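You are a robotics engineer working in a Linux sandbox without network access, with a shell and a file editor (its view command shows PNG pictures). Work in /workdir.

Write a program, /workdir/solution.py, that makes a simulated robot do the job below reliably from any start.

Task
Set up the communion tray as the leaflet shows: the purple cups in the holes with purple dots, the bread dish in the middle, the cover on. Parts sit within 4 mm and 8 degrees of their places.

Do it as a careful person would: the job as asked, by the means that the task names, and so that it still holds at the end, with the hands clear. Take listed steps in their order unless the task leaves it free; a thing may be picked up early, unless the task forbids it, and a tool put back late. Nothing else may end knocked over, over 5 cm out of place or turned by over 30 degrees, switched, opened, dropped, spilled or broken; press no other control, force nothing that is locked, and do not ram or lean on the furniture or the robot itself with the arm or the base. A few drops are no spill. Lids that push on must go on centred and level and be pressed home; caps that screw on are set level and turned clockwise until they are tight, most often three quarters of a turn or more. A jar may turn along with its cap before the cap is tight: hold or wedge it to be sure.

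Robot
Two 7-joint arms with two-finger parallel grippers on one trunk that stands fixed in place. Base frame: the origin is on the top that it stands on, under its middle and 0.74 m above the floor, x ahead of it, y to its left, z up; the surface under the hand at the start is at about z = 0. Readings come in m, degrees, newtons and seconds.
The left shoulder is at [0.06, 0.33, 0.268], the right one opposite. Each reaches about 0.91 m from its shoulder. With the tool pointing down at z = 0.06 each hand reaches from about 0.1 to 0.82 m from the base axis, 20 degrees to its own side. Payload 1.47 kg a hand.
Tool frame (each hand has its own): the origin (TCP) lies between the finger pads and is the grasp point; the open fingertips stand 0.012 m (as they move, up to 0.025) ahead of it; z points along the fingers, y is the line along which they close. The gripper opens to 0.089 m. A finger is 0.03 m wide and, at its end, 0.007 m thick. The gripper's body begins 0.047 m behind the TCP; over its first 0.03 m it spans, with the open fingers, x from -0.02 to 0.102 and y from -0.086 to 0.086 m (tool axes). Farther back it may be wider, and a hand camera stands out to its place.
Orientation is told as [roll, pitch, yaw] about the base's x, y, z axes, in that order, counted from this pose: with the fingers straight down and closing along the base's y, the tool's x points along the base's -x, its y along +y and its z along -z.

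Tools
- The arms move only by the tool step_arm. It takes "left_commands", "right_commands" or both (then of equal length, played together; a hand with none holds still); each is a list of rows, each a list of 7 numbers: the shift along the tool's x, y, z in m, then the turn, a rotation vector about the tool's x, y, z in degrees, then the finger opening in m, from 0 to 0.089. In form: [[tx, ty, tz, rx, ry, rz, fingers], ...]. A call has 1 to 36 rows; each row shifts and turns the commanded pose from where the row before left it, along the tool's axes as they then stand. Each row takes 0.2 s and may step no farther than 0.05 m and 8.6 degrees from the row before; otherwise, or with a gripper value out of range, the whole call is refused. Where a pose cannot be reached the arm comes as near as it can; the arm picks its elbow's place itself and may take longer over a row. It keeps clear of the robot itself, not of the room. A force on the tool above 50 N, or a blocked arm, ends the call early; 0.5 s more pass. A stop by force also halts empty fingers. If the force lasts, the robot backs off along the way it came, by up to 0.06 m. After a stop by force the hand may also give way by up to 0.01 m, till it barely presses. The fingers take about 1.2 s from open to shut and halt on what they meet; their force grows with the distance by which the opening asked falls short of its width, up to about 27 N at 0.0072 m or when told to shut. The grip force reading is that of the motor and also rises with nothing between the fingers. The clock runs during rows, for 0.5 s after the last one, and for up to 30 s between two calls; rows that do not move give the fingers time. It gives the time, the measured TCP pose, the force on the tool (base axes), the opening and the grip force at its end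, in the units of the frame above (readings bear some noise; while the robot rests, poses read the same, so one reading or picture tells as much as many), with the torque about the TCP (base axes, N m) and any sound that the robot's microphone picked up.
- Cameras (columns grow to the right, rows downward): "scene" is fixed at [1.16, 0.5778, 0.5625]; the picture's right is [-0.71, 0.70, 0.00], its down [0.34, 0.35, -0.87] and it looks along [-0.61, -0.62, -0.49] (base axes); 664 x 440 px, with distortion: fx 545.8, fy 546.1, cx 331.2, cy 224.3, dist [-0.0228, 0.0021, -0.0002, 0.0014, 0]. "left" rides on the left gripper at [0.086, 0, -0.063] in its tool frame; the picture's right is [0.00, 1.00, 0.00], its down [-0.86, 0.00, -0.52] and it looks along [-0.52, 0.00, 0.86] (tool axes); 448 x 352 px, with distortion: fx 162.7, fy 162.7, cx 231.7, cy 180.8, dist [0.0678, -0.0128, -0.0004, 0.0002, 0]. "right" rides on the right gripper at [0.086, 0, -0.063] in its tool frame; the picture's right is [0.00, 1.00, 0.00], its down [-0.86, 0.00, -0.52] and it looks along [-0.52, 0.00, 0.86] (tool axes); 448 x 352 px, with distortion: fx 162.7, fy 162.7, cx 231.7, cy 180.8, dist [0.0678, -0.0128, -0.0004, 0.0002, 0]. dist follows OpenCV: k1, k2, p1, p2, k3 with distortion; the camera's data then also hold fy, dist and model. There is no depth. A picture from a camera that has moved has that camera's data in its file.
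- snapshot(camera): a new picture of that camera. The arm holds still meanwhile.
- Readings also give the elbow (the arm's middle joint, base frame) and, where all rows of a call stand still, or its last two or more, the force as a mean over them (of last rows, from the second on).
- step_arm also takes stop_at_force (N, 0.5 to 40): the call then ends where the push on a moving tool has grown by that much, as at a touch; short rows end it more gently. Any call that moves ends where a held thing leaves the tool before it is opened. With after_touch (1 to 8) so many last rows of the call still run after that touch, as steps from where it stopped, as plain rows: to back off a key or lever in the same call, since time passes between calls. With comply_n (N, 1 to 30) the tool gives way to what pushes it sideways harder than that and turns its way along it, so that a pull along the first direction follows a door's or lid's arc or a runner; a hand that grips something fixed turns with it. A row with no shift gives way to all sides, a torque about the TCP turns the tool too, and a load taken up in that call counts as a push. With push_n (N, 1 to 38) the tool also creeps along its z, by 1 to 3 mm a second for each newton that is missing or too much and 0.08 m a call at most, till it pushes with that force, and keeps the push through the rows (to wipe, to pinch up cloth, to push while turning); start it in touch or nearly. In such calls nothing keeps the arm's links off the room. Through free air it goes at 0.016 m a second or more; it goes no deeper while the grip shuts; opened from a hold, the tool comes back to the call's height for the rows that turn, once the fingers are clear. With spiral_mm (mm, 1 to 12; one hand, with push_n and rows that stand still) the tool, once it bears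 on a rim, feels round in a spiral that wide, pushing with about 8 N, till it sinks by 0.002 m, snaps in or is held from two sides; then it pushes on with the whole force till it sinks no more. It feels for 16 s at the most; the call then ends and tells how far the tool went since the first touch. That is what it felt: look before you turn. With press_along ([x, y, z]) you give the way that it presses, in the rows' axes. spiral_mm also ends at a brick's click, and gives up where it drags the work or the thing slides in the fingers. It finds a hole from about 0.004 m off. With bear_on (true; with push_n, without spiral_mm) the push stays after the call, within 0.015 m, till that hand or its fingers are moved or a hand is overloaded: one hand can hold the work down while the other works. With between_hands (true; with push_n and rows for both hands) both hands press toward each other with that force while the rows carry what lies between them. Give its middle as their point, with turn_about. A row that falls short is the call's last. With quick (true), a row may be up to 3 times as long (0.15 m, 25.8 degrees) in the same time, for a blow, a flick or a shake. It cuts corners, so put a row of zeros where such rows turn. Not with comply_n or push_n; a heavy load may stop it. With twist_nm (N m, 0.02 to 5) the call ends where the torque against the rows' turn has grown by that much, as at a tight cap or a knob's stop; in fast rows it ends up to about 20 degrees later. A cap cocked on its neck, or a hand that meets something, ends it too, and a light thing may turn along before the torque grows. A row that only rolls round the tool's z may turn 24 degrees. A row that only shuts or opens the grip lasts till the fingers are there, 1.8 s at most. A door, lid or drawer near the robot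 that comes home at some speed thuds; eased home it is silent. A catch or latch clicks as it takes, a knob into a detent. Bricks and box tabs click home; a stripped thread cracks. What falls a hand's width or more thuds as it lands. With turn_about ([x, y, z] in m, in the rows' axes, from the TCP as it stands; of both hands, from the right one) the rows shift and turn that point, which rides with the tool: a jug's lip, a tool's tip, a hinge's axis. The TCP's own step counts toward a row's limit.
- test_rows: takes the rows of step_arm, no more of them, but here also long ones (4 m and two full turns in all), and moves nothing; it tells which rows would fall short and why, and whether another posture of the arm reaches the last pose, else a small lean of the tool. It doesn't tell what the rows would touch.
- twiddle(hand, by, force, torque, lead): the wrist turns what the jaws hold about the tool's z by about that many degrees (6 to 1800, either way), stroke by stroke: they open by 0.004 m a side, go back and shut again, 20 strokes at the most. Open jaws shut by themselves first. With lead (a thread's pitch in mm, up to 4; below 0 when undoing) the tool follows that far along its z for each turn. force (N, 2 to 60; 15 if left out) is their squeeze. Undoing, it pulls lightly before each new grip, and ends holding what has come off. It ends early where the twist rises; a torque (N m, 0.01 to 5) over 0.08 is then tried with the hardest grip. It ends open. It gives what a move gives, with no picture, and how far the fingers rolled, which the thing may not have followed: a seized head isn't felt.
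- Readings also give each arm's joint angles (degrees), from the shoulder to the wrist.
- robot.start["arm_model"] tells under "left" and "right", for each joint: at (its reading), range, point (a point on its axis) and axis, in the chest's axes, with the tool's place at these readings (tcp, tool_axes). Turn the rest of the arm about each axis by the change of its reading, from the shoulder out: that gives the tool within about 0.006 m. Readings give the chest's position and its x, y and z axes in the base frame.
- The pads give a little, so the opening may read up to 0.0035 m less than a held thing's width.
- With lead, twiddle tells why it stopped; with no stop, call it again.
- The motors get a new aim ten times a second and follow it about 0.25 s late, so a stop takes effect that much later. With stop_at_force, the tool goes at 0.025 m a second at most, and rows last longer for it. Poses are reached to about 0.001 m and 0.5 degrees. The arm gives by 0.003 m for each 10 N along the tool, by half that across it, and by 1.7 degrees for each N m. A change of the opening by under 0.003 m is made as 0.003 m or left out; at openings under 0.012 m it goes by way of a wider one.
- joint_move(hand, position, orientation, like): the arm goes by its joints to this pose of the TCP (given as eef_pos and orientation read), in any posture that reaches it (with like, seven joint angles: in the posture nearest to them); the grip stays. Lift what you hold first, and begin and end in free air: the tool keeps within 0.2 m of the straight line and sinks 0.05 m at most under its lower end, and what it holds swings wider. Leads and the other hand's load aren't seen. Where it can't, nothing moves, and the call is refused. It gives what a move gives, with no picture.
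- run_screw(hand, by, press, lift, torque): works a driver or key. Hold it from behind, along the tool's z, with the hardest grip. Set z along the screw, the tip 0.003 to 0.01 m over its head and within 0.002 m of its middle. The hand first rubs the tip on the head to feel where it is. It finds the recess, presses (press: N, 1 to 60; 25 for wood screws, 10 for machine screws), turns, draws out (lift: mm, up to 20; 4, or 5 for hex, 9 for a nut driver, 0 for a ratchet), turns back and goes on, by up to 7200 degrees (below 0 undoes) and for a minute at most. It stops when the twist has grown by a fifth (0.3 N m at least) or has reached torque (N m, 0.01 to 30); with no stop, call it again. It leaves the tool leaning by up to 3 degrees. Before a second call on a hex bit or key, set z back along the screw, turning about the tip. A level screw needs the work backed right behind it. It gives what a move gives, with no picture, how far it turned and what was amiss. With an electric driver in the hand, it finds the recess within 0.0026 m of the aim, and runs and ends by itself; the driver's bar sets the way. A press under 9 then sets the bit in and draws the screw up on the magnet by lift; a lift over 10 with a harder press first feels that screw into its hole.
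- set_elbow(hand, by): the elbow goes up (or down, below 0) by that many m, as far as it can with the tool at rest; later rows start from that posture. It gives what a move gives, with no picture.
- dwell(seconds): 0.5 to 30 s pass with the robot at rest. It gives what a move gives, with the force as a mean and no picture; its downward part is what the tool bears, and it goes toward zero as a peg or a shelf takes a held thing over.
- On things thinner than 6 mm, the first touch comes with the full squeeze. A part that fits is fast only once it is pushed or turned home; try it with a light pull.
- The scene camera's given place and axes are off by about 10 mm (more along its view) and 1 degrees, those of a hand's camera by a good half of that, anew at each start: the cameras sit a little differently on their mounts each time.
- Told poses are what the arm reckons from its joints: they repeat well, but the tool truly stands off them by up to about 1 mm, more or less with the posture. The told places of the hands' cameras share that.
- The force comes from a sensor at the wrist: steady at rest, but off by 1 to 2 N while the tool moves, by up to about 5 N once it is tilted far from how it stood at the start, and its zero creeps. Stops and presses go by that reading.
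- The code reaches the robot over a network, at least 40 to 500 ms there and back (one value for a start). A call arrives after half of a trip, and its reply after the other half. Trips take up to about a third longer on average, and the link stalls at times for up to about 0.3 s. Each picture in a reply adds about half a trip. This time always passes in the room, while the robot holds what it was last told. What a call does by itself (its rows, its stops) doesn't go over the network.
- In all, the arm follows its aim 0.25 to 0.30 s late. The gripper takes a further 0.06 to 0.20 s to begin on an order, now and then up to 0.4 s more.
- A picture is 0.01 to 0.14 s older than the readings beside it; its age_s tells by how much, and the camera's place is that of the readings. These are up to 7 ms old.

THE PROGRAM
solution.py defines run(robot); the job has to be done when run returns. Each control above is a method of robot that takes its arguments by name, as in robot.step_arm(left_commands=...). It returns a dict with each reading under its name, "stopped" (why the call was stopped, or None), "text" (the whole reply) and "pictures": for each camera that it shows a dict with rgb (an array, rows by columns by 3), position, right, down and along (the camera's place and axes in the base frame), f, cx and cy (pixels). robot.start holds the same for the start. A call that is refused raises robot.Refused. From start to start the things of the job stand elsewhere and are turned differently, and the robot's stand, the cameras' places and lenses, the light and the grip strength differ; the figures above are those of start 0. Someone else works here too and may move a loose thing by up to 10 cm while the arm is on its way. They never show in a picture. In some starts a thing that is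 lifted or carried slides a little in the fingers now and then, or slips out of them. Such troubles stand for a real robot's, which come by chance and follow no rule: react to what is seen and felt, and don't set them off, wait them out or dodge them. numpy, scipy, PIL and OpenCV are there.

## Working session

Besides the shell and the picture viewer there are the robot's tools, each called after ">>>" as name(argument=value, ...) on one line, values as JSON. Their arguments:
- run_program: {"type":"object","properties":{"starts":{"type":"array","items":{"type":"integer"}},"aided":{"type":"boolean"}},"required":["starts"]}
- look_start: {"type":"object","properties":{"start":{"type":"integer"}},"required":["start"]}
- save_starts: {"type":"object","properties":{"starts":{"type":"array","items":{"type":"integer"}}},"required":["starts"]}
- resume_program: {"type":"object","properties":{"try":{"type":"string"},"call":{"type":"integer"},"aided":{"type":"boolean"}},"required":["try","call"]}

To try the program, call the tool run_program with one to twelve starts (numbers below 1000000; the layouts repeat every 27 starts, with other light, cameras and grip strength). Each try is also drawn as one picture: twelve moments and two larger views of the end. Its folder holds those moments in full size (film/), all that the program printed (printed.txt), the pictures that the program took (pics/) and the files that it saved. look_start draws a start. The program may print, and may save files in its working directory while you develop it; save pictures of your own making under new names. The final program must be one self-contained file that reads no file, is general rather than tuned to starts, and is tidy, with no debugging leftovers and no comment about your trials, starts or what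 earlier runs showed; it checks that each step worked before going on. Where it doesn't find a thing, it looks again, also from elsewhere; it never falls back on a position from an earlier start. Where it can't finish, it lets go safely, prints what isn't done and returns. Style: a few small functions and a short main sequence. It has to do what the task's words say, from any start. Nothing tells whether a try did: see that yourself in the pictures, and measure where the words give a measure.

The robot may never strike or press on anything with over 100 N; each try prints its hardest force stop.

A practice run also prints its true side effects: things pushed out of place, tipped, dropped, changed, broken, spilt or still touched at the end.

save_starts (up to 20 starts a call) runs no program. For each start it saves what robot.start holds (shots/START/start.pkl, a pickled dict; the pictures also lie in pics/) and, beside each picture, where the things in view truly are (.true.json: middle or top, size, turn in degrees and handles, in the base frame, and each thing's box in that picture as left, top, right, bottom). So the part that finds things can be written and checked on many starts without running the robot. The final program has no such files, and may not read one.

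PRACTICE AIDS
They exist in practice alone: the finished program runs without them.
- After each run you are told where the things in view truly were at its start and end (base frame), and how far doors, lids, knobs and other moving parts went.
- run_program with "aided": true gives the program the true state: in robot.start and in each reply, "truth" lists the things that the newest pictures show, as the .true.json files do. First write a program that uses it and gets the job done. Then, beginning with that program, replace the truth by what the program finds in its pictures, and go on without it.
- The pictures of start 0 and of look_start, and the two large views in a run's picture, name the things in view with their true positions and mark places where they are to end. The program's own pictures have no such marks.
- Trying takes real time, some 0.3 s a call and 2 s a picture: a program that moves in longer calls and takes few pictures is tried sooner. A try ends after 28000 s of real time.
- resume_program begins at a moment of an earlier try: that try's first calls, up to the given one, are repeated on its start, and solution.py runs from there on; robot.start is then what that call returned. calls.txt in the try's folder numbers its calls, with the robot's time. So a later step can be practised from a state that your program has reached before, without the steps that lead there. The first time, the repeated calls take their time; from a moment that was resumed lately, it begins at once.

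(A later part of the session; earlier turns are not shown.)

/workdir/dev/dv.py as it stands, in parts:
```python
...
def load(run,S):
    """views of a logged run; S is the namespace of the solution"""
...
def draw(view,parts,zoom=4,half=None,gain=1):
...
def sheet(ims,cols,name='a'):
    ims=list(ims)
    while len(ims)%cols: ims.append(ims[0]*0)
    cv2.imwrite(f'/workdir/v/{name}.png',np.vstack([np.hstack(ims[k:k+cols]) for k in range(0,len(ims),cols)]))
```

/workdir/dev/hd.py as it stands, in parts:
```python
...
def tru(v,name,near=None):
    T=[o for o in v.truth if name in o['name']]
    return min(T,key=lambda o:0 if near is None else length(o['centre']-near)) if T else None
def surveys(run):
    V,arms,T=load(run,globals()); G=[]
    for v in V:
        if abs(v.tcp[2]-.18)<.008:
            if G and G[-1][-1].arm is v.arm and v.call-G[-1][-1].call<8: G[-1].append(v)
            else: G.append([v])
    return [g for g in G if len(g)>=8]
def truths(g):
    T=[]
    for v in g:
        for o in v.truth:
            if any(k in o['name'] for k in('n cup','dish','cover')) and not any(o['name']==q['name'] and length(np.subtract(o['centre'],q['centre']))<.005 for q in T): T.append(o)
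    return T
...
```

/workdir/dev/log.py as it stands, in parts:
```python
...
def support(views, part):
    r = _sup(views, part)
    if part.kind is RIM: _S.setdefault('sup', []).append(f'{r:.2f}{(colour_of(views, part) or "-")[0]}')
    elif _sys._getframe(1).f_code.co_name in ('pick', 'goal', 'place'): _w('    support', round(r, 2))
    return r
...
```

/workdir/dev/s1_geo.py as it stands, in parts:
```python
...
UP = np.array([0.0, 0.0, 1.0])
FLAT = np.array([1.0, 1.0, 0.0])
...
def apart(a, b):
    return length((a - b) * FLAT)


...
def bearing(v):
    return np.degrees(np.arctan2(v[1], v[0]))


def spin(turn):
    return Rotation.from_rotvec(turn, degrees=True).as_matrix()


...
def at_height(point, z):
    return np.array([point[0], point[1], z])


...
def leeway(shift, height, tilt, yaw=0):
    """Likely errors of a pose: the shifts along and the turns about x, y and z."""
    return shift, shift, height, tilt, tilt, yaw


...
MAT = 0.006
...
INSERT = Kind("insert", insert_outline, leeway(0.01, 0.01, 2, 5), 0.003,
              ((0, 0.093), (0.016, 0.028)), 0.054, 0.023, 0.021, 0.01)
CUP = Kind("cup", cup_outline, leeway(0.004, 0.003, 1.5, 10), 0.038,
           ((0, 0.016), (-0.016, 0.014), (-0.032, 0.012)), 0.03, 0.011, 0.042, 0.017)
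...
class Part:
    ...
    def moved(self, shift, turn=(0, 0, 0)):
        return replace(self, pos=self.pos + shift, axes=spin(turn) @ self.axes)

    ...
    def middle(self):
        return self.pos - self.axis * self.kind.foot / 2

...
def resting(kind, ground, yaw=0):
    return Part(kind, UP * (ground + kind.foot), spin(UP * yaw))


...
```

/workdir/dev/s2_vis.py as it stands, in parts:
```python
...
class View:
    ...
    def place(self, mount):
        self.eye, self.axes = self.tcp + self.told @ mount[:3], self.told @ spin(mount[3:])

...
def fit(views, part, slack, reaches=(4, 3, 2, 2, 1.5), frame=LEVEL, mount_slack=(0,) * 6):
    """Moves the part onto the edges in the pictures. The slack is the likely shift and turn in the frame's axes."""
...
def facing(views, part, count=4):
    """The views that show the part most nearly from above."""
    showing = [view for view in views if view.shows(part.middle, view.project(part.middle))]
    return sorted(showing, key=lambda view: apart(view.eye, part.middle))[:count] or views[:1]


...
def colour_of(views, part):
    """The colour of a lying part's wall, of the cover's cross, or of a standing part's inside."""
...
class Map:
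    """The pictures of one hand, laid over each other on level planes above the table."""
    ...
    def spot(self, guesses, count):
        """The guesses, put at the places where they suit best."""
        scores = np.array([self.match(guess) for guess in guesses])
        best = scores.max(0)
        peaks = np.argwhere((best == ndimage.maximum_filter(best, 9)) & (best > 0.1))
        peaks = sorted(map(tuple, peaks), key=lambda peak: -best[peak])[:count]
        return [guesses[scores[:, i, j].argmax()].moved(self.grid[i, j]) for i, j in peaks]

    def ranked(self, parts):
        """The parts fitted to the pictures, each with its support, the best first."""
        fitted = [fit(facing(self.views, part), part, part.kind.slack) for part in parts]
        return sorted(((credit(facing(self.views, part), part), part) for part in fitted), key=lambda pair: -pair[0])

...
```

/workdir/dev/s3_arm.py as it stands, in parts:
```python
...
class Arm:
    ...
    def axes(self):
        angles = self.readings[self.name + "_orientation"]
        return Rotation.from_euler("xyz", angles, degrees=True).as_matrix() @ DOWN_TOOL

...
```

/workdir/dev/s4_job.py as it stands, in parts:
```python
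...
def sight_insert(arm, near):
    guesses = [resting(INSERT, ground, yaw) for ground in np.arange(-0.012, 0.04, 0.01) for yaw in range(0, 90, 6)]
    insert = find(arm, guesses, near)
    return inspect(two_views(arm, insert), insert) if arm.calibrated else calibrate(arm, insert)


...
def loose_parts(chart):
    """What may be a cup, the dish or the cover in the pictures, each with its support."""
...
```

```bash
cd /workdir/dev; cat log.py hd.py mk.sh ed.py; ls; ls ../runs
```

```text
import pickle as _pk, sys as _sys, traceback as _tb, time as _time
_F = open('log.txt', 'w'); _LOG = []; _S = {'truth': [], 'clock': 0}
def _w(*a): print(f"{_S['clock']:6.1f} #{len(_LOG)}", *a, file=_F, flush=True)
def _near(p):
    T = [o for o in _S['truth'] if p.kind.name.split()[-1] in o['name'].split()[-1]]
    if not T: return ''
    o = min(T, key=lambda o: length(o['centre'] - p.middle))
    c = p.point(UP * {CUP: -.019, DISH: -.016, TRAY: -.014, EMPTY_TRAY: -.014, INSERT: .0065, COVER: -.042}[p.kind])
    return f" d{((c - o['centre']) * 1000).round(1)} t{o['tilt']} y{o['yaw']}" if length(c - o['centre']) < .03 else ' FALSE'
def _d(x):
    if isinstance(x, Part): return f"<{x.colour or ''} {x.kind.name} {x.middle.round(4)} t{x.tilt:.0f} b{bearing(x.axis if x.tilt > 20 else x.axes[:, 0]):.0f}{_near(x)}>"
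    if isinstance(x, Arm): return x.name
    if isinstance(x, np.ndarray): return str(x.round(4)) if x.size < 7 else 'M'
    if isinstance(x, (list, tuple)): return '[' + ' '.join(map(_d, x[:16])) + ']'
    if isinstance(x, float): return f'{x:.3f}'
    if isinstance(x, View): return f'v{x.call}'
    return str(x) if isinstance(x, (int, str, bool, type(None))) else ''
class _Log:
    def __init__(s, robot):
        s.r = robot; s.start = robot.start; s.Refused = robot.Refused; _LOG.append(('start', {}, robot.start)); s.known = list(robot.start.get('truth') or [])
    def __getattr__(s, name):
        def call(**k):
            out = getattr(s.r, name)(**k); _LOG.append((name, k, out)); _S['clock'] = out.get('clock', _S['clock'])
            if name == 'snapshot' and out.get('truth') is not None: _S['truth'] = out['truth']
            if name == 'joint_move': _w('  joint_move', out[k['hand'] + '_joint angles'])
            if out.get('stopped') and 'as much as was asked' not in out['stopped']: _w('  STOP', out['stopped'][:150])
            if 'sound' in out.get('text', ''): _w('  SOUND', [l for l in out['text'].split('\n') if 'sound' in l])
            return out
        return call
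def _wrap(owner, name, before=False, only=None):
    f = owner[name] if isinstance(owner, dict) else getattr(owner, name)
    def g(*a, **k):
        who = _sys._getframe(1).f_code.co_name
        if only and who not in only: return f(*a, **k)
        if before: _w(name, _d(a))
        r = f(*a, **k)
        if who == 'place': _w('   prior', _near(a[1]))
        if not before: _w(' ', who + '.' + name, _d([x for x in a if isinstance(x, (Arm, list, np.ndarray)) and name != 'ranked'][:2]), '->', _d(r[:1] if name == 'ranked' else r))
        return r
    if isinstance(owner, dict): owner[name] = g
    else: setattr(owner, name, g)
_G = globals()
for _n in ('pick', 'place', 'shift', 'recover'): _wrap(Job, _n, True)
for _n in ('best_grasp',): _wrap(Job, _n, only=('pick',))
for _n in ('free_spot',): _wrap(Job, _n)
_wrap(Map, 'ranked', only=('find', 'inspect'))
_wrap(_G, 'calibrate')
_wrap(_G, 'fit', only=('place', 'goal', 'check_hand', 'check_tray', 'pick'))
_snap, _feel, _grip, _move, _survey, _holes, _init = Arm.snap, Arm.feel, Arm.grip, Arm.move, Job.survey, Job.check_holes, Mishap.__init__
def _snap2(s):
    _LOG.append(('mount', s.name, (s.mount, s.grey))); v = _snap(s); v.call = len(_LOG) - 1; return v
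def _feel2(s, pos, force=3):
    r = _feel(s, pos, force); _w('  feel', r, ((s.pos - pos) * 1000).round(1), 'z', s.pos[2]); return r
def _grip2(s, o):
    try: _grip(s, o)
    finally: _w('  grip', round(o, 4), s.gap, s.readings[s.name + '_finger_force'], s.readings[s.name + '_ft_force'])
def _move2(s, pos, axes=None, **k):
    try: _move(s, pos, axes, **k)
    finally:
        j = s.readings[s.name + '_joint angles']
        if length(s.pos - pos) > .004 or abs(j[2]) > 80 or abs(j[4]) > 100 or abs(j[6]) > 168: _w('  MOVE', s.name, pos.round(3), ((s.pos - pos) * 1000).round(1), j)
def _survey2(s):
    new = s.loose is None; r = _survey(s)
    if new:
        keep = _S['truth']; _S['truth'] = [o for c in _LOG[-140:] if c[0] == 'snapshot' for o in c[2].get('truth') or []]
        _w('survey\n' + '\n'.join('           ' + _d(p) for p in r)); _S['truth'] = keep
    return r
def _holes2(s, views, holes):
    _holes(s, views, holes); _w('  holes', sorted(s.filled), _S.pop('sup', None))
_sup = support
def support(views, part):
    r = _sup(views, part)
    if part.kind is RIM: _S.setdefault('sup', []).append(f'{r:.2f}{(colour_of(views, part) or "-")[0]}')
    elif _sys._getframe(1).f_code.co_name in ('pick', 'goal', 'place'): _w('    support', round(r, 2))
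    return r
def _init2(s, *a):
    _init(s, *a); _w('MISHAP', *a)
Arm.snap, Arm.feel, Arm.grip, Arm.move, Job.survey, Job.check_holes, Mishap.__init__ = _snap2, _feel2, _grip2, _move2, _survey2, _holes2, _init2
_run = run
def run(robot):
    L = _Log(robot)
    try:
        _run(L)
    except Exception:
        _w(_tb.format_exc()); raise
    finally:
        _w('cpu', _time.process_time())
        _pk.dump(_LOG, open('log.pkl', 'wb'))
import sys; sys.path.insert(0,'/workdir/dev')
exec(''.join(open(f'/workdir/dev/{n}.py').read() for n in ('s1_geo','s2_vis','s3_arm','s4_job')))
from dv import *
def crop(v,p,half,zoom,gain=1):
    im=cv2.resize(np.clip(v.picture['rgb'][...,::-1]*float(gain),0,255).astype(np.uint8),None,fx=zoom,fy=zoom,interpolation=cv2.INTER_CUBIC)
    return cv2.getRectSubPix(im,(2*half*zoom,2*half*zoom),tuple(map(float,np.clip((v.project(p)+.5)*zoom,0,[448*zoom-1,352*zoom-1]))))
def tru(v,name,near=None):
    T=[o for o in v.truth if name in o['name']]
    return min(T,key=lambda o:0 if near is None else length(o['centre']-near)) if T else None
def surveys(run):
    V,arms,T=load(run,globals()); G=[]
    for v in V:
        if abs(v.tcp[2]-.18)<.008:
            if G and G[-1][-1].arm is v.arm and v.call-G[-1][-1].call<8: G[-1].append(v)
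            else: G.append([v])
    return [g for g in G if len(g)>=8]
def truths(g):
    T=[]
    for v in g:
        for o in v.truth:
            if any(k in o['name'] for k in('n cup','dish','cover')) and not any(o['name']==q['name'] and length(np.subtract(o['centre'],q['centre']))<.005 for q in T): T.append(o)
    return T
def centre(p): return p.point(UP*{'cup':-.019,'bread dish':-.016,'tray':-.014,'insert':.0065,'cover':-.042}[p.kind.name])
cd /workdir/dev
if [ "$1" = final ]; then cat s1_geo.py s2_vis.py s3_arm.py s4_job.py > ../solution.py; else cat s1_geo.py s2_vis.py s3_arm.py s4_job.py log.py > ../solution.py; fi
python3 -m py_compile ../solution.py && wc -l ../solution.py; rm -rf ../__pycache__
def sub(f,*pairs):
    f='/workdir/dev/'+f; s=open(f).read()
    for a,b in zip(pairs[::2],pairs[1::2]):
        assert s.count(a)==1,(f,a,s.count(a))
        s=s.replace(a,b)
    open(f,'w').write(s)
arm.py
base.py
core.py
d1.npy
det.pkl
dv.py
ed.py
exp.py
exp2.py
g0.py
geo.py
hd.py
lay.py
log.py
mk.sh
mounts.pkl
s1_geo.py
s2_vis.py
s3_arm.py
s4_job.py
sheet.py
t1.py
t10.py
t2.py
t3.py
t4.py
t5.py
t6.py
t7.py
t8.py
t9.py
u1.py
u10.py
u11.py
u12.py
u2.py
u3.py
u4.py
u5.py
u6.py
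u7.py
u8.py
u9.py
vis.py
vis2.py
003_start13
004_start0
005_start0
006_start1
007_start0
007_start13
007_start19
007_start4
008_start0
008_start13
009_start0
009_start13
009_start19
009_start4
010_start4
011_start0
011_start4
012_start0
012_start1
012_start13
012_start19
013_start1
013_start2
013_start3
013_start5
013_start6
013_start7
013_start8
013_start9
014_start5
```

```bash
cd /workdir; grep -v "support\|prior" runs/013_start8/log.txt | grep -A16 -E "MISHAP|survey" | cut -c1-170 | head -230
```

```text
 152.0 #162 survey
           <gold bread dish [ 0.657  -0.4503  0.0178] t8 b-0 d[-0.  -0.3 -1.2] t10 y35.0>
           <gold cover [0.4233 0.2992 0.0535] t1 b159 d[-0.9 -3.8  0.5] t3 y178.0>
           <purple cup [ 0.5383 -0.469   0.0192] t1 b0 d[-0.7 -0.   0.2] t0 y-97.0>
           <purple cup [ 0.4881 -0.4233  0.0244] t2 b1 d[-0.9 -0.3 -0.6] t0 y-172.0>
           <white cup [ 0.6145 -0.2117  0.0254] t2 b-0 d[-0.5  0.3  0.4] t0 y-1.0>
           <white cup [ 0.6785 -0.2659  0.024 ] t2 b-0 d[-0.5  0.1 -1. ] t0 y56.0>
           <white cup [ 0.6005 -0.2651  0.0241] t2 b-1 d[-0.5 -0.1 -0.9] t0 y90.0>
           <white cup [ 0.627  -0.3363  0.0251] t2 b-0 d[-1.  -0.3  0.1] t0 y-171.0>
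           <white cup [0.6628 0.1407 0.0233] t1 b0 d[-2.2  2.7 -1.7] t0 y90.0>
           <purple cup [0.5992 0.1379 0.0248] t2 b0 d[-1.8 -0.1 -0.2] t0 y90.0>
           <white cup [0.6012 0.2047 0.021 ] t1 b-0 d[ 0.2 -0.3 -4. ] t0 y90.0>
           <white cup [0.4942 0.1551 0.0222] t1 b0 d[-1.8 -0.9 -2.8] t0 y62.0>
 152.0 #162 pick [ left <purple cup [0.5992 0.1379 0.0248] t2 b0 d[-1.8 -0.1 -0.2] t0 y90.0> 182.565]
 157.1 #168   inspect.ranked [] -> [[0.763 <purple cup [0.5997 0.1403 0.0222] t2 b-1 d[-1.3  2.3 -2.8] t0 y90.0>]]
 157.1 #168   pick.best_grasp [left] -> [0.013 [0.5986 0.1408 0.0522] M]
 160.4 #172   pick.fit [[v164 v167 v171]] -> <purple cup [0.6003 0.1392 0.0238] t2 b1 d[-0.7  1.2 -1.2] t0 y90.0>
--
 233.6 #238 MISHAP no purple cup is to be seen
 233.6 #238 recover []
 286.2 #294   MOVE left [ 0.423 -0.018  0.2  ] [ 3.4 -2.2 -1.6] [30.5, 9.0, 14.0, 111.3, -2.6, 60.2, 45.8]
 286.2 #296   find.ranked [] -> [[0.816 < tray [ 0.4426 -0.0184  0.0139] t0 b0 d[-1.4 -1.4 -0.1] t0 y90.0>]]
 296.1 #305   check_tray.fit [[v298 v301 v304]] -> < tray [ 0.4431 -0.018   0.0139] t0 b0 d[-0.9 -1.  -0.1] t0 y90.0>
 296.1 #305   holes [3, 6, 9] ['0.15w', '0.16w', '0.18w', '0.78p', '0.12w', '-0.02-', '0.83p', '0.13w', '0.13w', '0.78p', '0.18w', '0.17w']
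 296.1 #305 survey
           <gold bread dish [ 0.6565 -0.4505  0.016 ] t7 b0 d[-0.5 -0.5 -3. ] t10 y35.0>
           <gold cover [0.4268 0.3007 0.0522] t0 b163 d[ 2.8 -2.2 -0.8] t3 y178.0>
           <white cup [ 0.6787 -0.2659  0.0243] t2 b-0 d[-0.3  0.1 -0.7] t0 y56.0>
           <white cup [ 0.6147 -0.2122  0.0251] t2 b-0 d[-0.3 -0.2  0.1] t0 y-1.0>
           <white cup [ 0.6272 -0.3361  0.0249] t2 b-0 d[-0.8 -0.1 -0.1] t0 y-171.0>
           <white cup [0.6639 0.1394 0.0228] t1 b-0 d[-1.1  1.4 -2.2] t0 y90.0>
           <white cup [ 0.6004 -0.2651  0.0247] t3 b-0 d[-0.6 -0.1 -0.3] t0 y90.0>
           <white cup [0.6031 0.2048 0.0215] t1 b-0 d[ 2.1 -0.2 -3.5] t0 y90.0>
           <purple cup [0.6576 0.321  0.0215] t1 b0 d[ 5.6 -3.  -3.5] t0 y66.0>
 296.1 #305 pick [ left <purple cup [0.6576 0.321  0.0215] t1 b0 d[ 5.6 -3.  -3.5] t0 y66.0> 93.681]
 301.2 #311   inspect.ranked [] -> [[0.720 <purple cup [0.6528 0.3257 0.0235] t0 b0 d[ 0.8  1.7 -1.5] t0 y66.0>]]
 301.2 #311   pick.best_grasp [left] -> [0.053 [0.6529 0.3256 0.0535] M]
 305.8 #315   pick.fit [[v307 v310 v314]] -> <purple cup [0.6511 0.3257 0.0238] t2 b1 d[-0.9  1.7 -1.2] t0 y66.0>
 309.3 #317   feel False [-0.4 -0.5  0. ] z 0.0538
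 311.6 #318   grip 0.024 0.03 16.2 [-0.3, 0.3, 2.7]
 311.6 #318 place [ left  93.681]
--
 486.5 #481 MISHAP no white cup is to be seen
 486.5 #481 recover []
 539.8 #539   find.ranked [] -> [[0.807 < tray [ 0.4433 -0.0181  0.0138] t0 b0 d[-0.7 -1.1 -0.2] t0 y90.0>]]
 549.8 #548   check_tray.fit [[v541 v544 v547]] -> < tray [ 0.4431 -0.018   0.0138] t0 b0 d[-0.9 -1.  -0.2] t0 y90.0>
 549.8 #548   holes [0, 2, 3, 4, 6, 7, 8, 9, 10, 11] ['0.76p', '0.19w', '0.80w', '0.79p', '0.78w', '0.09w', '0.79p', '0.72w', '0.77w', '0.72p', '0.69w', '0.66w']
 549.8 #548 survey
           <gold bread dish [ 0.6567 -0.4502  0.0173] t8 b0 d[-0.3 -0.2 -1.7] t10 y35.0>
           <gold cover [0.4236 0.3013 0.0522] t1 b1 d[-0.4 -1.6 -0.8] t3 y178.0>
           <white cup [0.4952 0.1519 0.0214] t1 b0 d[-0.8 -4.1 -3.6] t0 y62.0>
 549.8 #548 pick [ left <white cup [0.4952 0.1519 0.0214] t1 b0 d[-0.8 -4.1 -3.6] t0 y62.0> 125.477]
 554.8 #554   inspect.ranked [] -> [[0.812 <white cup [0.4943 0.1591 0.0227] t3 b3 d[-1.7  3.1 -2.3] t0 y62.0>]]
 554.8 #554   pick.best_grasp [left] -> [0.041 [0.4939 0.1576 0.0526] M]
 558.8 #558   pick.fit [[v550 v553 v557]] -> <white cup [0.494  0.1593 0.0235] t4 b4 d[-2.   3.3 -1.5] t0 y62.0>
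 562.5 #560   feel False [-0.4 -0.5 -0.3] z 0.0531
 564.8 #561   grip 0.024 0.0304 17.1 [0.1, -0.4, -0.3]
 564.8 #561 place [ left  125.477]
 568.6 #566   place.fit [[v565] M] -> <white cup [0.5004 0.0226 0.07  ] t4 b7 d[-0.6  2.6 -3. ] t4 y64.0>
 568.6 #566   goal.fit [[v565]] -> < insert [ 0.4442 -0.0192  0.0189] t0 b5 d[ 1.2 -2.2 -0.1] t0 y93.0>
 573.5 #569   feel True [-0.1 -0.3  5.9] z 0.0513
 574.8 #570   grip 0.043 0.0432 0.0 [0.1, -0.5, -0.1]
 576.2 #573   holes [0, 1, 2, 3, 4, 6, 7, 8, 9, 10, 11] ['0.79w']
 576.2 #573 MISHAP no white cup is to be seen
 576.2 #573 recover []
 635.1 #632   find.ranked [] -> [[0.810 < tray [ 0.4429 -0.0184  0.014 ] t0 b0 d[-1.1 -1.4 -0. ] t0 y90.0>]]
 645.0 #641   check_tray.fit [[v634 v637 v640]] -> < tray [ 0.4431 -0.0178  0.014 ] t0 b0 d[-0.9 -0.8 -0. ] t0 y90.0>
 645.0 #641   holes [0, 1, 2, 3, 4, 6, 7, 8, 9, 10, 11] ['0.78p', '0.57w', '0.78w', '0.78p', '0.75w', '0.12w', '0.82p', '0.68w', '0.79w', '0.78p', '0.75w', '0.65w']
 645.0 #641 survey
           <gold bread dish [ 0.6576 -0.4513  0.0178] t6 b-0 d[ 0.6 -1.3 -1.2] t10 y35.0>
           <gold cover [0.4246 0.2997 0.054 ] t1 b-12 d[ 0.5 -3.3  1. ] t3 y178.0>
 645.0 #641 MISHAP no white cup is to be seen
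 645.0 #641 recover []
 703.6 #700   find.ranked [] -> [[0.829 < tray [ 0.4429 -0.0184  0.0139] t0 b0 d[-1.1 -1.4 -0.1] t0 y90.0>]]
 713.5 #709   check_tray.fit [[v702 v705 v708]] -> < tray [ 0.4427 -0.0178  0.0139] t0 b0 d[-1.3 -0.8 -0.1] t0 y90.0>
 713.5 #709   holes [0, 1, 2, 3, 4, 6, 7, 8, 9, 10, 11] ['0.75p', '0.61w', '0.77w', '0.78p', '0.73w', '0.05w', '0.81p', '0.71w', '0.78w', '0.71p', '0.72w', '0.64w']
 713.5 #709 survey
           <gold bread dish [ 0.6561 -0.4502  0.0159] t7 b0 d[-0.9 -0.2 -3.1] t10 y35.0>
           <gold cover [0.4228 0.3009 0.0522] t2 b159 d[-1.4 -2.  -0.8] t3 y178.0>
 713.5 #709 MISHAP no white cup is to be seen
 713.5 #709 recover []
 768.4 #768   find.ranked [] -> [[0.834 < tray [ 0.4431 -0.018   0.014 ] t0 b0 d[-0.9 -1.   0. ] t0 y90.0>]]
 777.5 #777   check_tray.fit [[v770 v773 v776]] -> < tray [ 0.4433 -0.0181  0.014 ] t0 b0 d[-0.7 -1.1  0. ] t0 y90.0>
 777.5 #777   holes [0, 1, 2, 3, 4, 6, 7, 8, 9, 10, 11] ['0.75p', '0.57w', '0.79w', '0.78p', '0.74w', '0.07w', '0.81p', '0.70w', '0.80w', '0.72p', '0.69w', '0.65w']
 777.5 #777 survey
           <gold bread dish [ 0.657  -0.4501  0.0174] t8 b0 d[-0.  -0.1 -1.6] t10 y35.0>
           <gold cover [0.4241 0.3002 0.0529] t2 b-3 d[ 0.1 -2.6 -0.1] t3 y178.0>
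 777.5 #777 MISHAP no white cup is to be seen
 777.5 #777 recover []
 836.0 #836   find.ranked [] -> [[0.826 < tray [ 0.4431 -0.0187  0.014 ] t0 b0 d[-0.9 -1.7  0. ] t0 y90.0>]]
 845.0 #845   check_tray.fit [[v838 v841 v844]] -> < tray [ 0.443  -0.0183  0.014 ] t0 b0 d[-1.  -1.3  0. ] t0 y90.0>
 845.0 #845   holes [0, 1, 2, 3, 4, 6, 7, 8, 9, 10, 11] ['0.76p', '0.65w', '0.76w', '0.78p', '0.71w', '0.06w', '0.83p', '0.66w', '0.79w', '0.73p', '0.74w', '0.65w']
 845.0 #845 survey
           <gold bread dish [ 0.6587 -0.4514  0.0181] t7 b-0 d[ 1.7 -1.4 -0.9] t10 y35.0>
           <gold cover [0.4251 0.2996 0.0545] t1 b158 d[ 1.  -3.4  1.5] t3 y178.0>
 845.0 #845 MISHAP no white cup is to be seen
 845.0 #845 recover []
 849.8 #846 cpu 44.028258521
```

```bash
cd /workdir; cat dev/dv.py; ls runs/013_start8 runs/013_start8/film; cat dev/u12.py
```

```text
import pickle,glob,sys,os
import numpy as np, cv2
from scipy.spatial.transform import Rotation
np.set_printoptions(precision=4,suppress=True,linewidth=200)
class FakeArm:
    def __init__(s,st,name): s.st,s.name=st,name; s.side=1 if name=='left' else -1
    pos=property(lambda s:np.array(s.st[s.name+'_eef_pos']))
    axes=property(lambda s:Rotation.from_euler('xyz',s.st[s.name+'_orientation'],degrees=True).as_matrix()@np.diag([-1.,1,-1]))
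    gap=property(lambda s:s.st[s.name+'_finger_gap'])
def load(run,S):
    """views of a logged run; S is the namespace of the solution"""
    L=pickle.load(open(glob.glob(f'/workdir/runs/{run}/log.pkl')[0],'rb'))
    st=dict(L[0][2]); arms={h:FakeArm(st,h) for h in('left','right')}
    for h,a in arms.items():
        p=st['pictures'][h]; a.mount=np.r_[S['told_axes'](p).T@(p['position']-a.pos),0,0,0]
    V=[]
    for i,(name,k,out) in enumerate(L[1:],1):
        if name=='snapshot':
            if k['camera']!='scene':
                v=S['View'](arms[k['camera']],out['pictures'][k['camera']]); v.truth=out.get('truth'); v.call=i; V.append(v)
        elif name=='mount':
            arms[k].mount,arms[k].grey=out
        elif name not in('test_rows','note'): st.update(out)
    return V,arms,L[0][2].get('truth')
def draw(view,parts,zoom=4,half=None,gain=1):
    im=cv2.resize(np.clip(view.picture['rgb'][...,::-1]*float(gain),0,255).astype(np.uint8),None,fx=zoom,fy=zoom,interpolation=cv2.INTER_CUBIC)
    for p in parts:
        uv,n,w=view.trace(p,p.lines(view.eye))
        for q,k in zip(uv,w):
            if abs(q).max()<3000: cv2.circle(im,tuple(np.round((q+.5)*zoom-.5).astype(int)),1,(0,0,255) if k>0 else (255,128,0),-1)
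    if half:
        c=(view.project(parts[0].point(np.array([0,0,-.012])))+.5)*zoom
        im=cv2.getRectSubPix(im,(2*half*zoom,2*half*zoom),tuple(map(float,np.clip(c,0,[448*zoom-1,352*zoom-1]))))
    return im
def sheet(ims,cols,name='a'):
    ims=list(ims)
    while len(ims)%cols: ims.append(ims[0]*0)
    cv2.imwrite(f'/workdir/v/{name}.png',np.vstack([np.hstack(ims[k:k+cols]) for k in range(0,len(ims),cols)]))
runs/013_start8:
calls.txt
film
film.png
log.pkl
log.txt
pics
printed.txt
solution.py

runs/013_start8/film:
00_0s.png
01_35s.png
02_69s.png
03_105s.png
04_152s.png
05_214s.png
06_265s.png
07_367s.png
08_508s.png
09_635s.png
10_744s.png
11_850s.png
exec(open('/workdir/dev/hd.py').read())
import re
ims=[]
for run in ('011_start4','012_start13'):
    V,arms,T=load(run,globals())
    txt=open(f'/workdir/runs/{run}/log.txt').read()
    c=int(re.search(r'#(\d+) pick .*cover',txt)[1]); vs=[v for v in V if v.call>c][:2]
    o=tru(vs[0],'cover'); p=resting(COVER,MAT,o['yaw']).moved(np.array(o['centre'])*FLAT)
    for v in facing(surveys(run)[1],p,3)+vs[:1]:
        ims.append(crop(v,p.point(-.04*UP),110,2))
sheet(ims,4)
```

```bash
cd /workdir; cat > dev/u13.py <<'E'
exec(open('/workdir/dev/hd.py').read())
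G=surveys('013_start8')
g=[g for g in G if g[0].arm.name=='left'][0]
print(g[0].arm.mount, g[0].arm.grey)
chart=Map(g)
for s,p in sorted(loose_parts(chart),key=lambda x:-x[0]): print(round(s,2),p.colour,p.kind.name,p.middle.round(3),round(p.tilt))
print()
for o in truths(g): print(o['name'],np.round(o['centre'],3),o['tilt'])
print()
for s,p in chart.ranked(chart.spot([resting(CUP,MAT/2)],16)): print(round(s,2),colour_of(facing(g,p),p),p.middle.round(3),round(p.tilt))
ims=[]
for c in ([.601,.271,.025],[.652,.324,.025]):
    p=resting(CUP,MAT).moved(np.array(c)*FLAT)
    for v in facing(g,p,4): ims.append(draw(v,[p],4,40))
sheet(ims,4)
E
python3 dev/u13.py; grep -n calibrate runs/013_start8/log.txt
```

```text
[ 0.0008 -0.038  -0.0943  0.5389  1.4386 -2.321 ] [ 0.0001 -0.007 ]
0.45 white cup [0.663 0.141 0.023] 1
0.44 gold cover [0.423 0.299 0.053] 1
0.43 gold cover [0.423 0.299 0.054] 2
0.43 gold cover [0.423 0.3   0.053] 2
0.42 gold cover [0.423 0.299 0.054] 2
0.4 gold cover [0.424 0.299 0.053] 1
0.4 gold cover [0.424 0.299 0.053] 1
0.4 gold cover [0.424 0.3   0.053] 1
0.39 purple cup [0.599 0.138 0.025] 2
0.39 white cup [0.601 0.205 0.021] 1
0.39 white cup [ 0.394 -0.04   0.022] 0
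0.37 white cup [0.494 0.155 0.022] 1
0.37 white cup [ 0.424 -0.066  0.022] 0

communion cup [ 0.539 -0.469  0.019] 0
communion cup [ 0.679 -0.266  0.025] 0
communion cup [ 0.628 -0.336  0.025] 0
communion cup [ 0.489 -0.423  0.025] 0
communion cup [ 0.615 -0.212  0.025] 0
communion cup [ 0.601 -0.265  0.025] 0
communion cup [0.652 0.324 0.025] 0
communion cup [0.665 0.138 0.025] 0
communion cup [0.496 0.156 0.025] 0
communion cup [0.601 0.138 0.025] 0
communion cup [0.601 0.205 0.025] 0
communion cup [0.601 0.271 0.025] 0
bread dish [ 0.657 -0.45   0.019] 10
tray cover [0.424 0.303 0.058] 3

0.52 None [ 0.455 -0.066  0.027] 2
0.45 white [0.663 0.141 0.023] 1
0.39 purple [0.599 0.138 0.025] 2
0.39 white [0.601 0.205 0.021] 1
0.39 None [ 0.388 -0.008  0.018] 2
0.39 white [ 0.394 -0.04   0.022] 0
0.37 white [0.494 0.155 0.022] 1
0.37 white [ 0.424 -0.066  0.022] 0
0.35 white [ 0.524 -0.012  0.023] 1
0.34 white [0.599 0.269 0.022] 0
0.32 purple [0.649 0.323 0.021] 2
0.25 white [ 0.454 -0.005  0.025] 1
0.2 white [0.449 0.058 0.024] 1
0.19 gold [0.416 0.303 0.02 ] 1
0.16 white [0.386 0.271 0.022] 0
0.16 white [ 0.489 -0.063  0.023] 0
2:  34.6 #30   sight_insert.calibrate [right] -> < insert [ 0.4626 -0.2982  0.007 ] t0 b0 d[-0.4 -0.3  0. ] t0 y90.0>
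20: 117.9 #123   sight_insert.calibrate [left] -> < insert [ 0.4435 -0.0164  0.0187] t0 b3 d[-0.5  0.6 -0.3] t0 y90.0>
```

View /workdir/v/a.png

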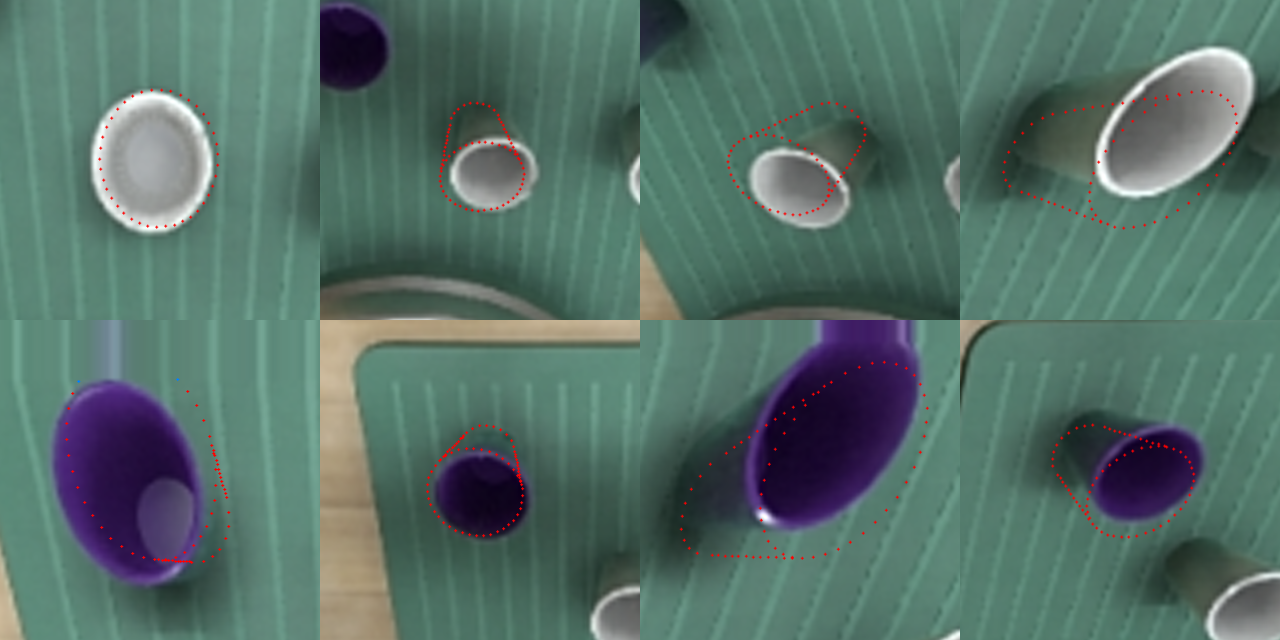

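```bash
cd /workdir; cat > dev/u14.py <<'E'
exec(open('/workdir/dev/hd.py').read())
V,arms,T=load('013_start8',globals())
L=[v for v in V if v.arm.name=='left' and v.call<=123]
print([(v.call,v.tcp.round(3)) for v in L])
L=L[-8:]; arm=L[0].arm
ins=Part(INSERT,np.array([.4435,-.0164,.0202]),spin(3*UP))
for v in L: v.place(arm.mount)
print(arm.mount,[round(support([v],ins),2) for v in L])
sheet([draw(v,[ins],2,120) for v in L],4)
for k in range(4):
    ins=fit(L,ins,leeway(.02,.02,2,5),(9,7,5,4,3,2,2),mount_slack=[.01]*3+[1]*3)
    print(arm.mount,ins.pos,ins.tilt,[round(support([v],ins),2) for v in L])
E
python3 dev/u14.py
```

```text
[(98, array([ 0.424, -0.016,  0.2  ])), (101, array([ 0.416, -0.015,  0.145])), (104, array([ 0.398, -0.031,  0.145])), (107, array([ 0.428, -0.043,  0.145])), (110, array([ 0.367, -0.029,  0.145])), (113, array([ 0.444, -0.018,  0.145])), (116, array([0.43 , 0.06 , 0.145])), (119, array([0.46 , 0.008, 0.146])), (122, array([0.428, 0.009, 0.144]))]
[ 0.0008 -0.038  -0.0943  0.5389  1.4386 -2.321 ] [np.float64(0.84), np.float64(0.77), np.float64(0.82), np.float64(0.73), np.float64(0.89), np.float64(0.75), np.float64(0.84), np.float64(0.84)]
[ 0.0008 -0.038  -0.0943  0.5242  1.4304 -2.3104] [ 0.4435 -0.0164  0.0202] 0.4512466136350143 [np.float64(0.85), np.float64(0.77), np.float64(0.82), np.float64(0.75), np.float64(0.9), np.float64(0.76), np.float64(0.84), np.float64(0.84)]
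[ 0.0008 -0.0379 -0.0944  0.546   1.4394 -2.3247] [ 0.4435 -0.0164  0.0202] 0.4420843580557668 [np.float64(0.85), np.float64(0.77), np.float64(0.82), np.float64(0.75), np.float64(0.9), np.float64(0.76), np.float64(0.84), np.float64(0.84)]
[ 0.0008 -0.0379 -0.0944  0.5403  1.4492 -2.3354] [ 0.4435 -0.0164  0.0202] 0.4444612142750065 [np.float64(0.85), np.float64(0.77), np.float64(0.82), np.float64(0.75), np.float64(0.9), np.float64(0.76), np.float64(0.84), np.float64(0.84)]
[ 0.0008 -0.0379 -0.0944  0.54    1.4351 -2.3227] [ 0.4435 -0.0164  0.0202] 0.4429145134416797 [np.float64(0.85), np.float64(0.77), np.float64(0.82), np.float64(0.75), np.float64(0.9), np.float64(0.76), np.float64(0.84), np.float64(0.84)]
```

View /workdir/v/a.png

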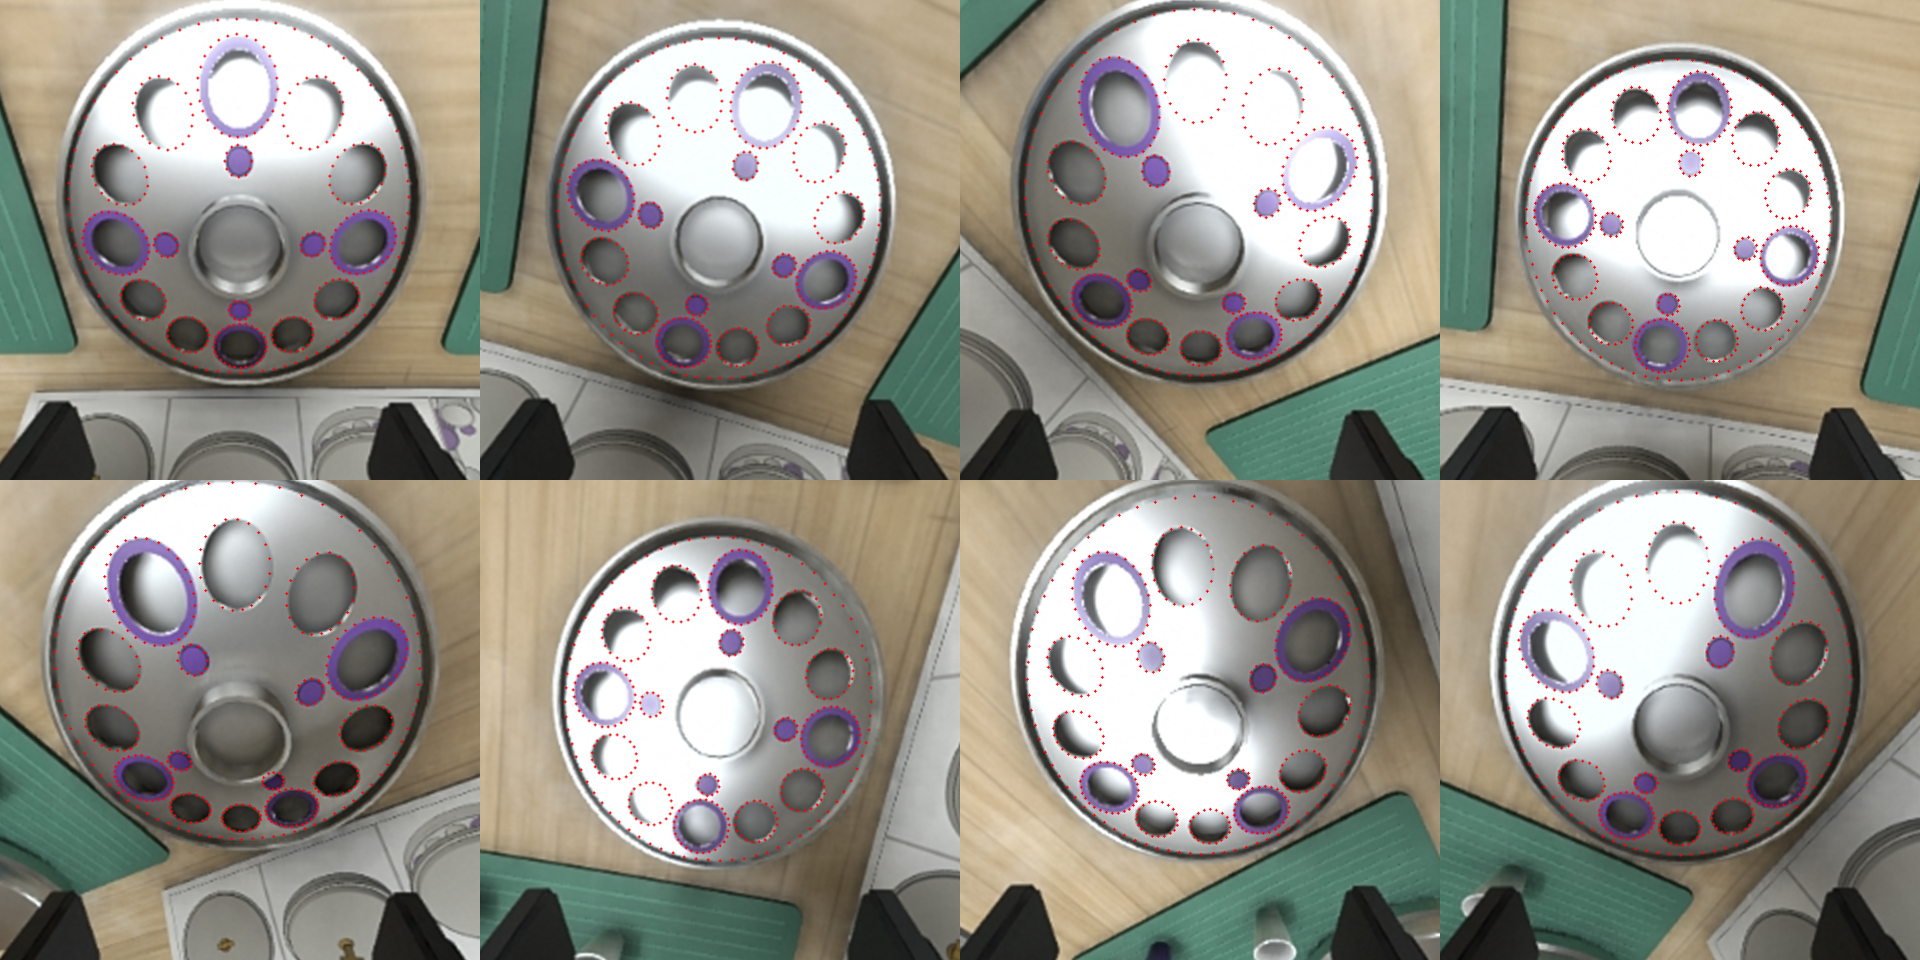

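```bash
cd /workdir; cat > dev/u15.py <<'E'
exec(open('/workdir/dev/hd.py').read())
import re
from multiprocessing import Pool
def job(run):
    V,arms,T=load(run,globals()); out=[]
    txt=open(f'/workdir/runs/{run}/log.txt').read()
    G=[]
    for v in V:
        if abs(v.tcp[2]-.18)<.008:
            if G and G[-1][-1].arm is v.arm and v.call-G[-1][-1].call<8: G[-1].append(v)
            else: G.append([v])
    G=[g for g in G if len(g)>=8]
    m=re.search(r'#(\d+) +sight_insert.calibrate \[left\]',txt)
    if not m: return ''
    c=int(m[1]); L=[v for v in V if v.call<=c][-8:]; arm=L[0].arm
    o=tru(L[0],'insert'); ins=Part(INSERT,at_height(o['centre'],.0205),spin((o['yaw']+45)%90*UP-45*UP))
    g=[g for g in G if g[0].arm is arm][0]
    for v in L: v.place(arm.mount)
    def rep(tag,i): out.append(f"{run} {tag} {(arm.mount*[1000,1000,1000,1,1,1]).round(2)} d{((i.pos-ins.pos)*1000).round(1)} yaw {bearing(i.axes[:,0])-bearing(ins.axes[:,0]):.1f} t{i.tilt:.1f}")
    i=fit(L,ins,leeway(.02,.02,2,5),(4,3,2,2),mount_slack=[.01]*3+[1]*3); rep('A',i)
    S=[v for v in g if apart(v.eye,ins.pos)<.19]
    for k in range(2): i=fit(L+S,i,leeway(.02,.02,2,5),(9,7,5,4,3,2,2),mount_slack=[.01]*3+[1]*3)
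    rep(f'B{len(S)}',i)
    return '\n'.join(out)
runs=['011_start0','011_start4','012_start1','012_start13','012_start19']+[f'013_start{k}' for k in (1,2,3,5,7,8,9)]
with Pool(4) as P: print('\n'.join(P.map(job,runs)))
E
nproc; python3 dev/u15.py
```

```text
2
011_start0 A [   3.67  -45.48 -100.45   -0.43    0.07    0.19] d[ 1.2  0.2 -0.1] yaw -1.0 t0.3
011_start0 B2 [   2.67  -45.31 -100.57   -0.4     0.48   -0.33] d[ 1.2  0.3 -0.1] yaw -0.3 t0.4
011_start4 A [ -1.71 -44.34 -94.36  -0.42   0.16  -0.78] d[-0.2  0.8 -0.5] yaw 0.4 t0.2
011_start4 B2 [ -1.24 -43.57 -94.36  -0.22  -0.12  -0.24] d[-0.3  0.8 -0.4] yaw -0.2 t0.1
012_start1 A [ -2.46 -35.62 -94.04  -0.25  -0.01  -0.42] d[ 0.8 -0.7 -0.1] yaw 0.5 t0.2
012_start1 B2 [ -3.2  -35.3  -94.01  -0.17  -0.01   0.31] d[ 0.8 -0.5 -0.1] yaw -0.1 t0.2
012_start13 A [ -4.44 -34.6  -83.8   -0.52  -0.28  -0.17] d[0.6 1.  0.9] yaw -0.8 t0.0
012_start13 B2 [ -6.07 -34.74 -83.82  -0.57   0.35  -0.57] d[0.6 1.  0.8] yaw -0.1 t0.2
012_start19 A [  -1.17  -41.94 -103.15   -0.53    0.07   -0.1 ] d[ 0.5 -0.   0.3] yaw -0.3 t0.1
012_start19 B2 [  -1.68  -41.46 -103.15   -0.41    0.23   -0.14] d[0.5 0.  0.3] yaw -0.2 t0.1
013_start1 A [ -0.92 -35.37 -93.84  -0.19  -0.88   0.95] d[ 0.6  0.1 -0.1] yaw -0.9 t0.3
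013_start1 B2 [ -2.63 -34.36 -93.84   0.06  -0.12   0.11] d[0.5 0.1 0.1] yaw 0.2 t0.4
013_start2 A [ -1.91 -38.51 -96.8   -0.06  -0.12  -0.59] d[-0.2  0.2  0.1] yaw 0.3 t0.1
013_start2 B2 [ -1.83 -37.98 -96.8    0.07  -0.26  -0.18] d[-0.3  0.2  0.2] yaw -0.2 t0.2
013_start3 A [  -0.74  -41.17 -108.37   -0.62    0.87   -0.21] d[-0.5  0.3  0.4] yaw 0.6 t0.1
013_start3 B1 [   0.14  -41.11 -108.33   -0.6     0.57    0.04] d[-0.5  0.3  0.4] yaw 0.3 t0.1
013_start5 A [   5.26  -45.79 -100.86   -0.06   -0.42    1.16] d[ 0.2 -1.   0.6] yaw -1.3 t0.1
013_start5 B2 [   2.59  -44.69 -101.03    0.21    0.52    0.35] d[ 0.2 -0.9  0.9] yaw -0.2 t0.4
013_start7 A [ -4.94 -43.44 -94.79  -0.26  -0.23  -0.24] d[ 0.1 -0.3  0.9] yaw 0.3 t0.1
013_start7 B2 [ -6.05 -44.22 -94.86  -0.46   0.05  -0.06] d[ 0.2 -0.3  0.7] yaw 0.2 t0.4
013_start8 A [  0.84 -37.99 -94.36   0.53   1.41  -2.25] d[-0.5  0.6 -0.3] yaw 2.6 t0.4
013_start8 B1 [  4.11 -38.69 -94.15   0.36  -0.08  -0.36] d[-0.5  0.6 -0.6] yaw 0.2 t0.4
013_start9 A [  -1.01  -38.07 -105.47    0.09   -0.37   -0.66] d[0.6 0.9 0.2] yaw 0.1 t0.2
013_start9 B1 [  -1.19  -37.83 -105.47    0.15   -0.36   -0.53] d[0.6 1.  0.2] yaw -0.0 t0.2
```

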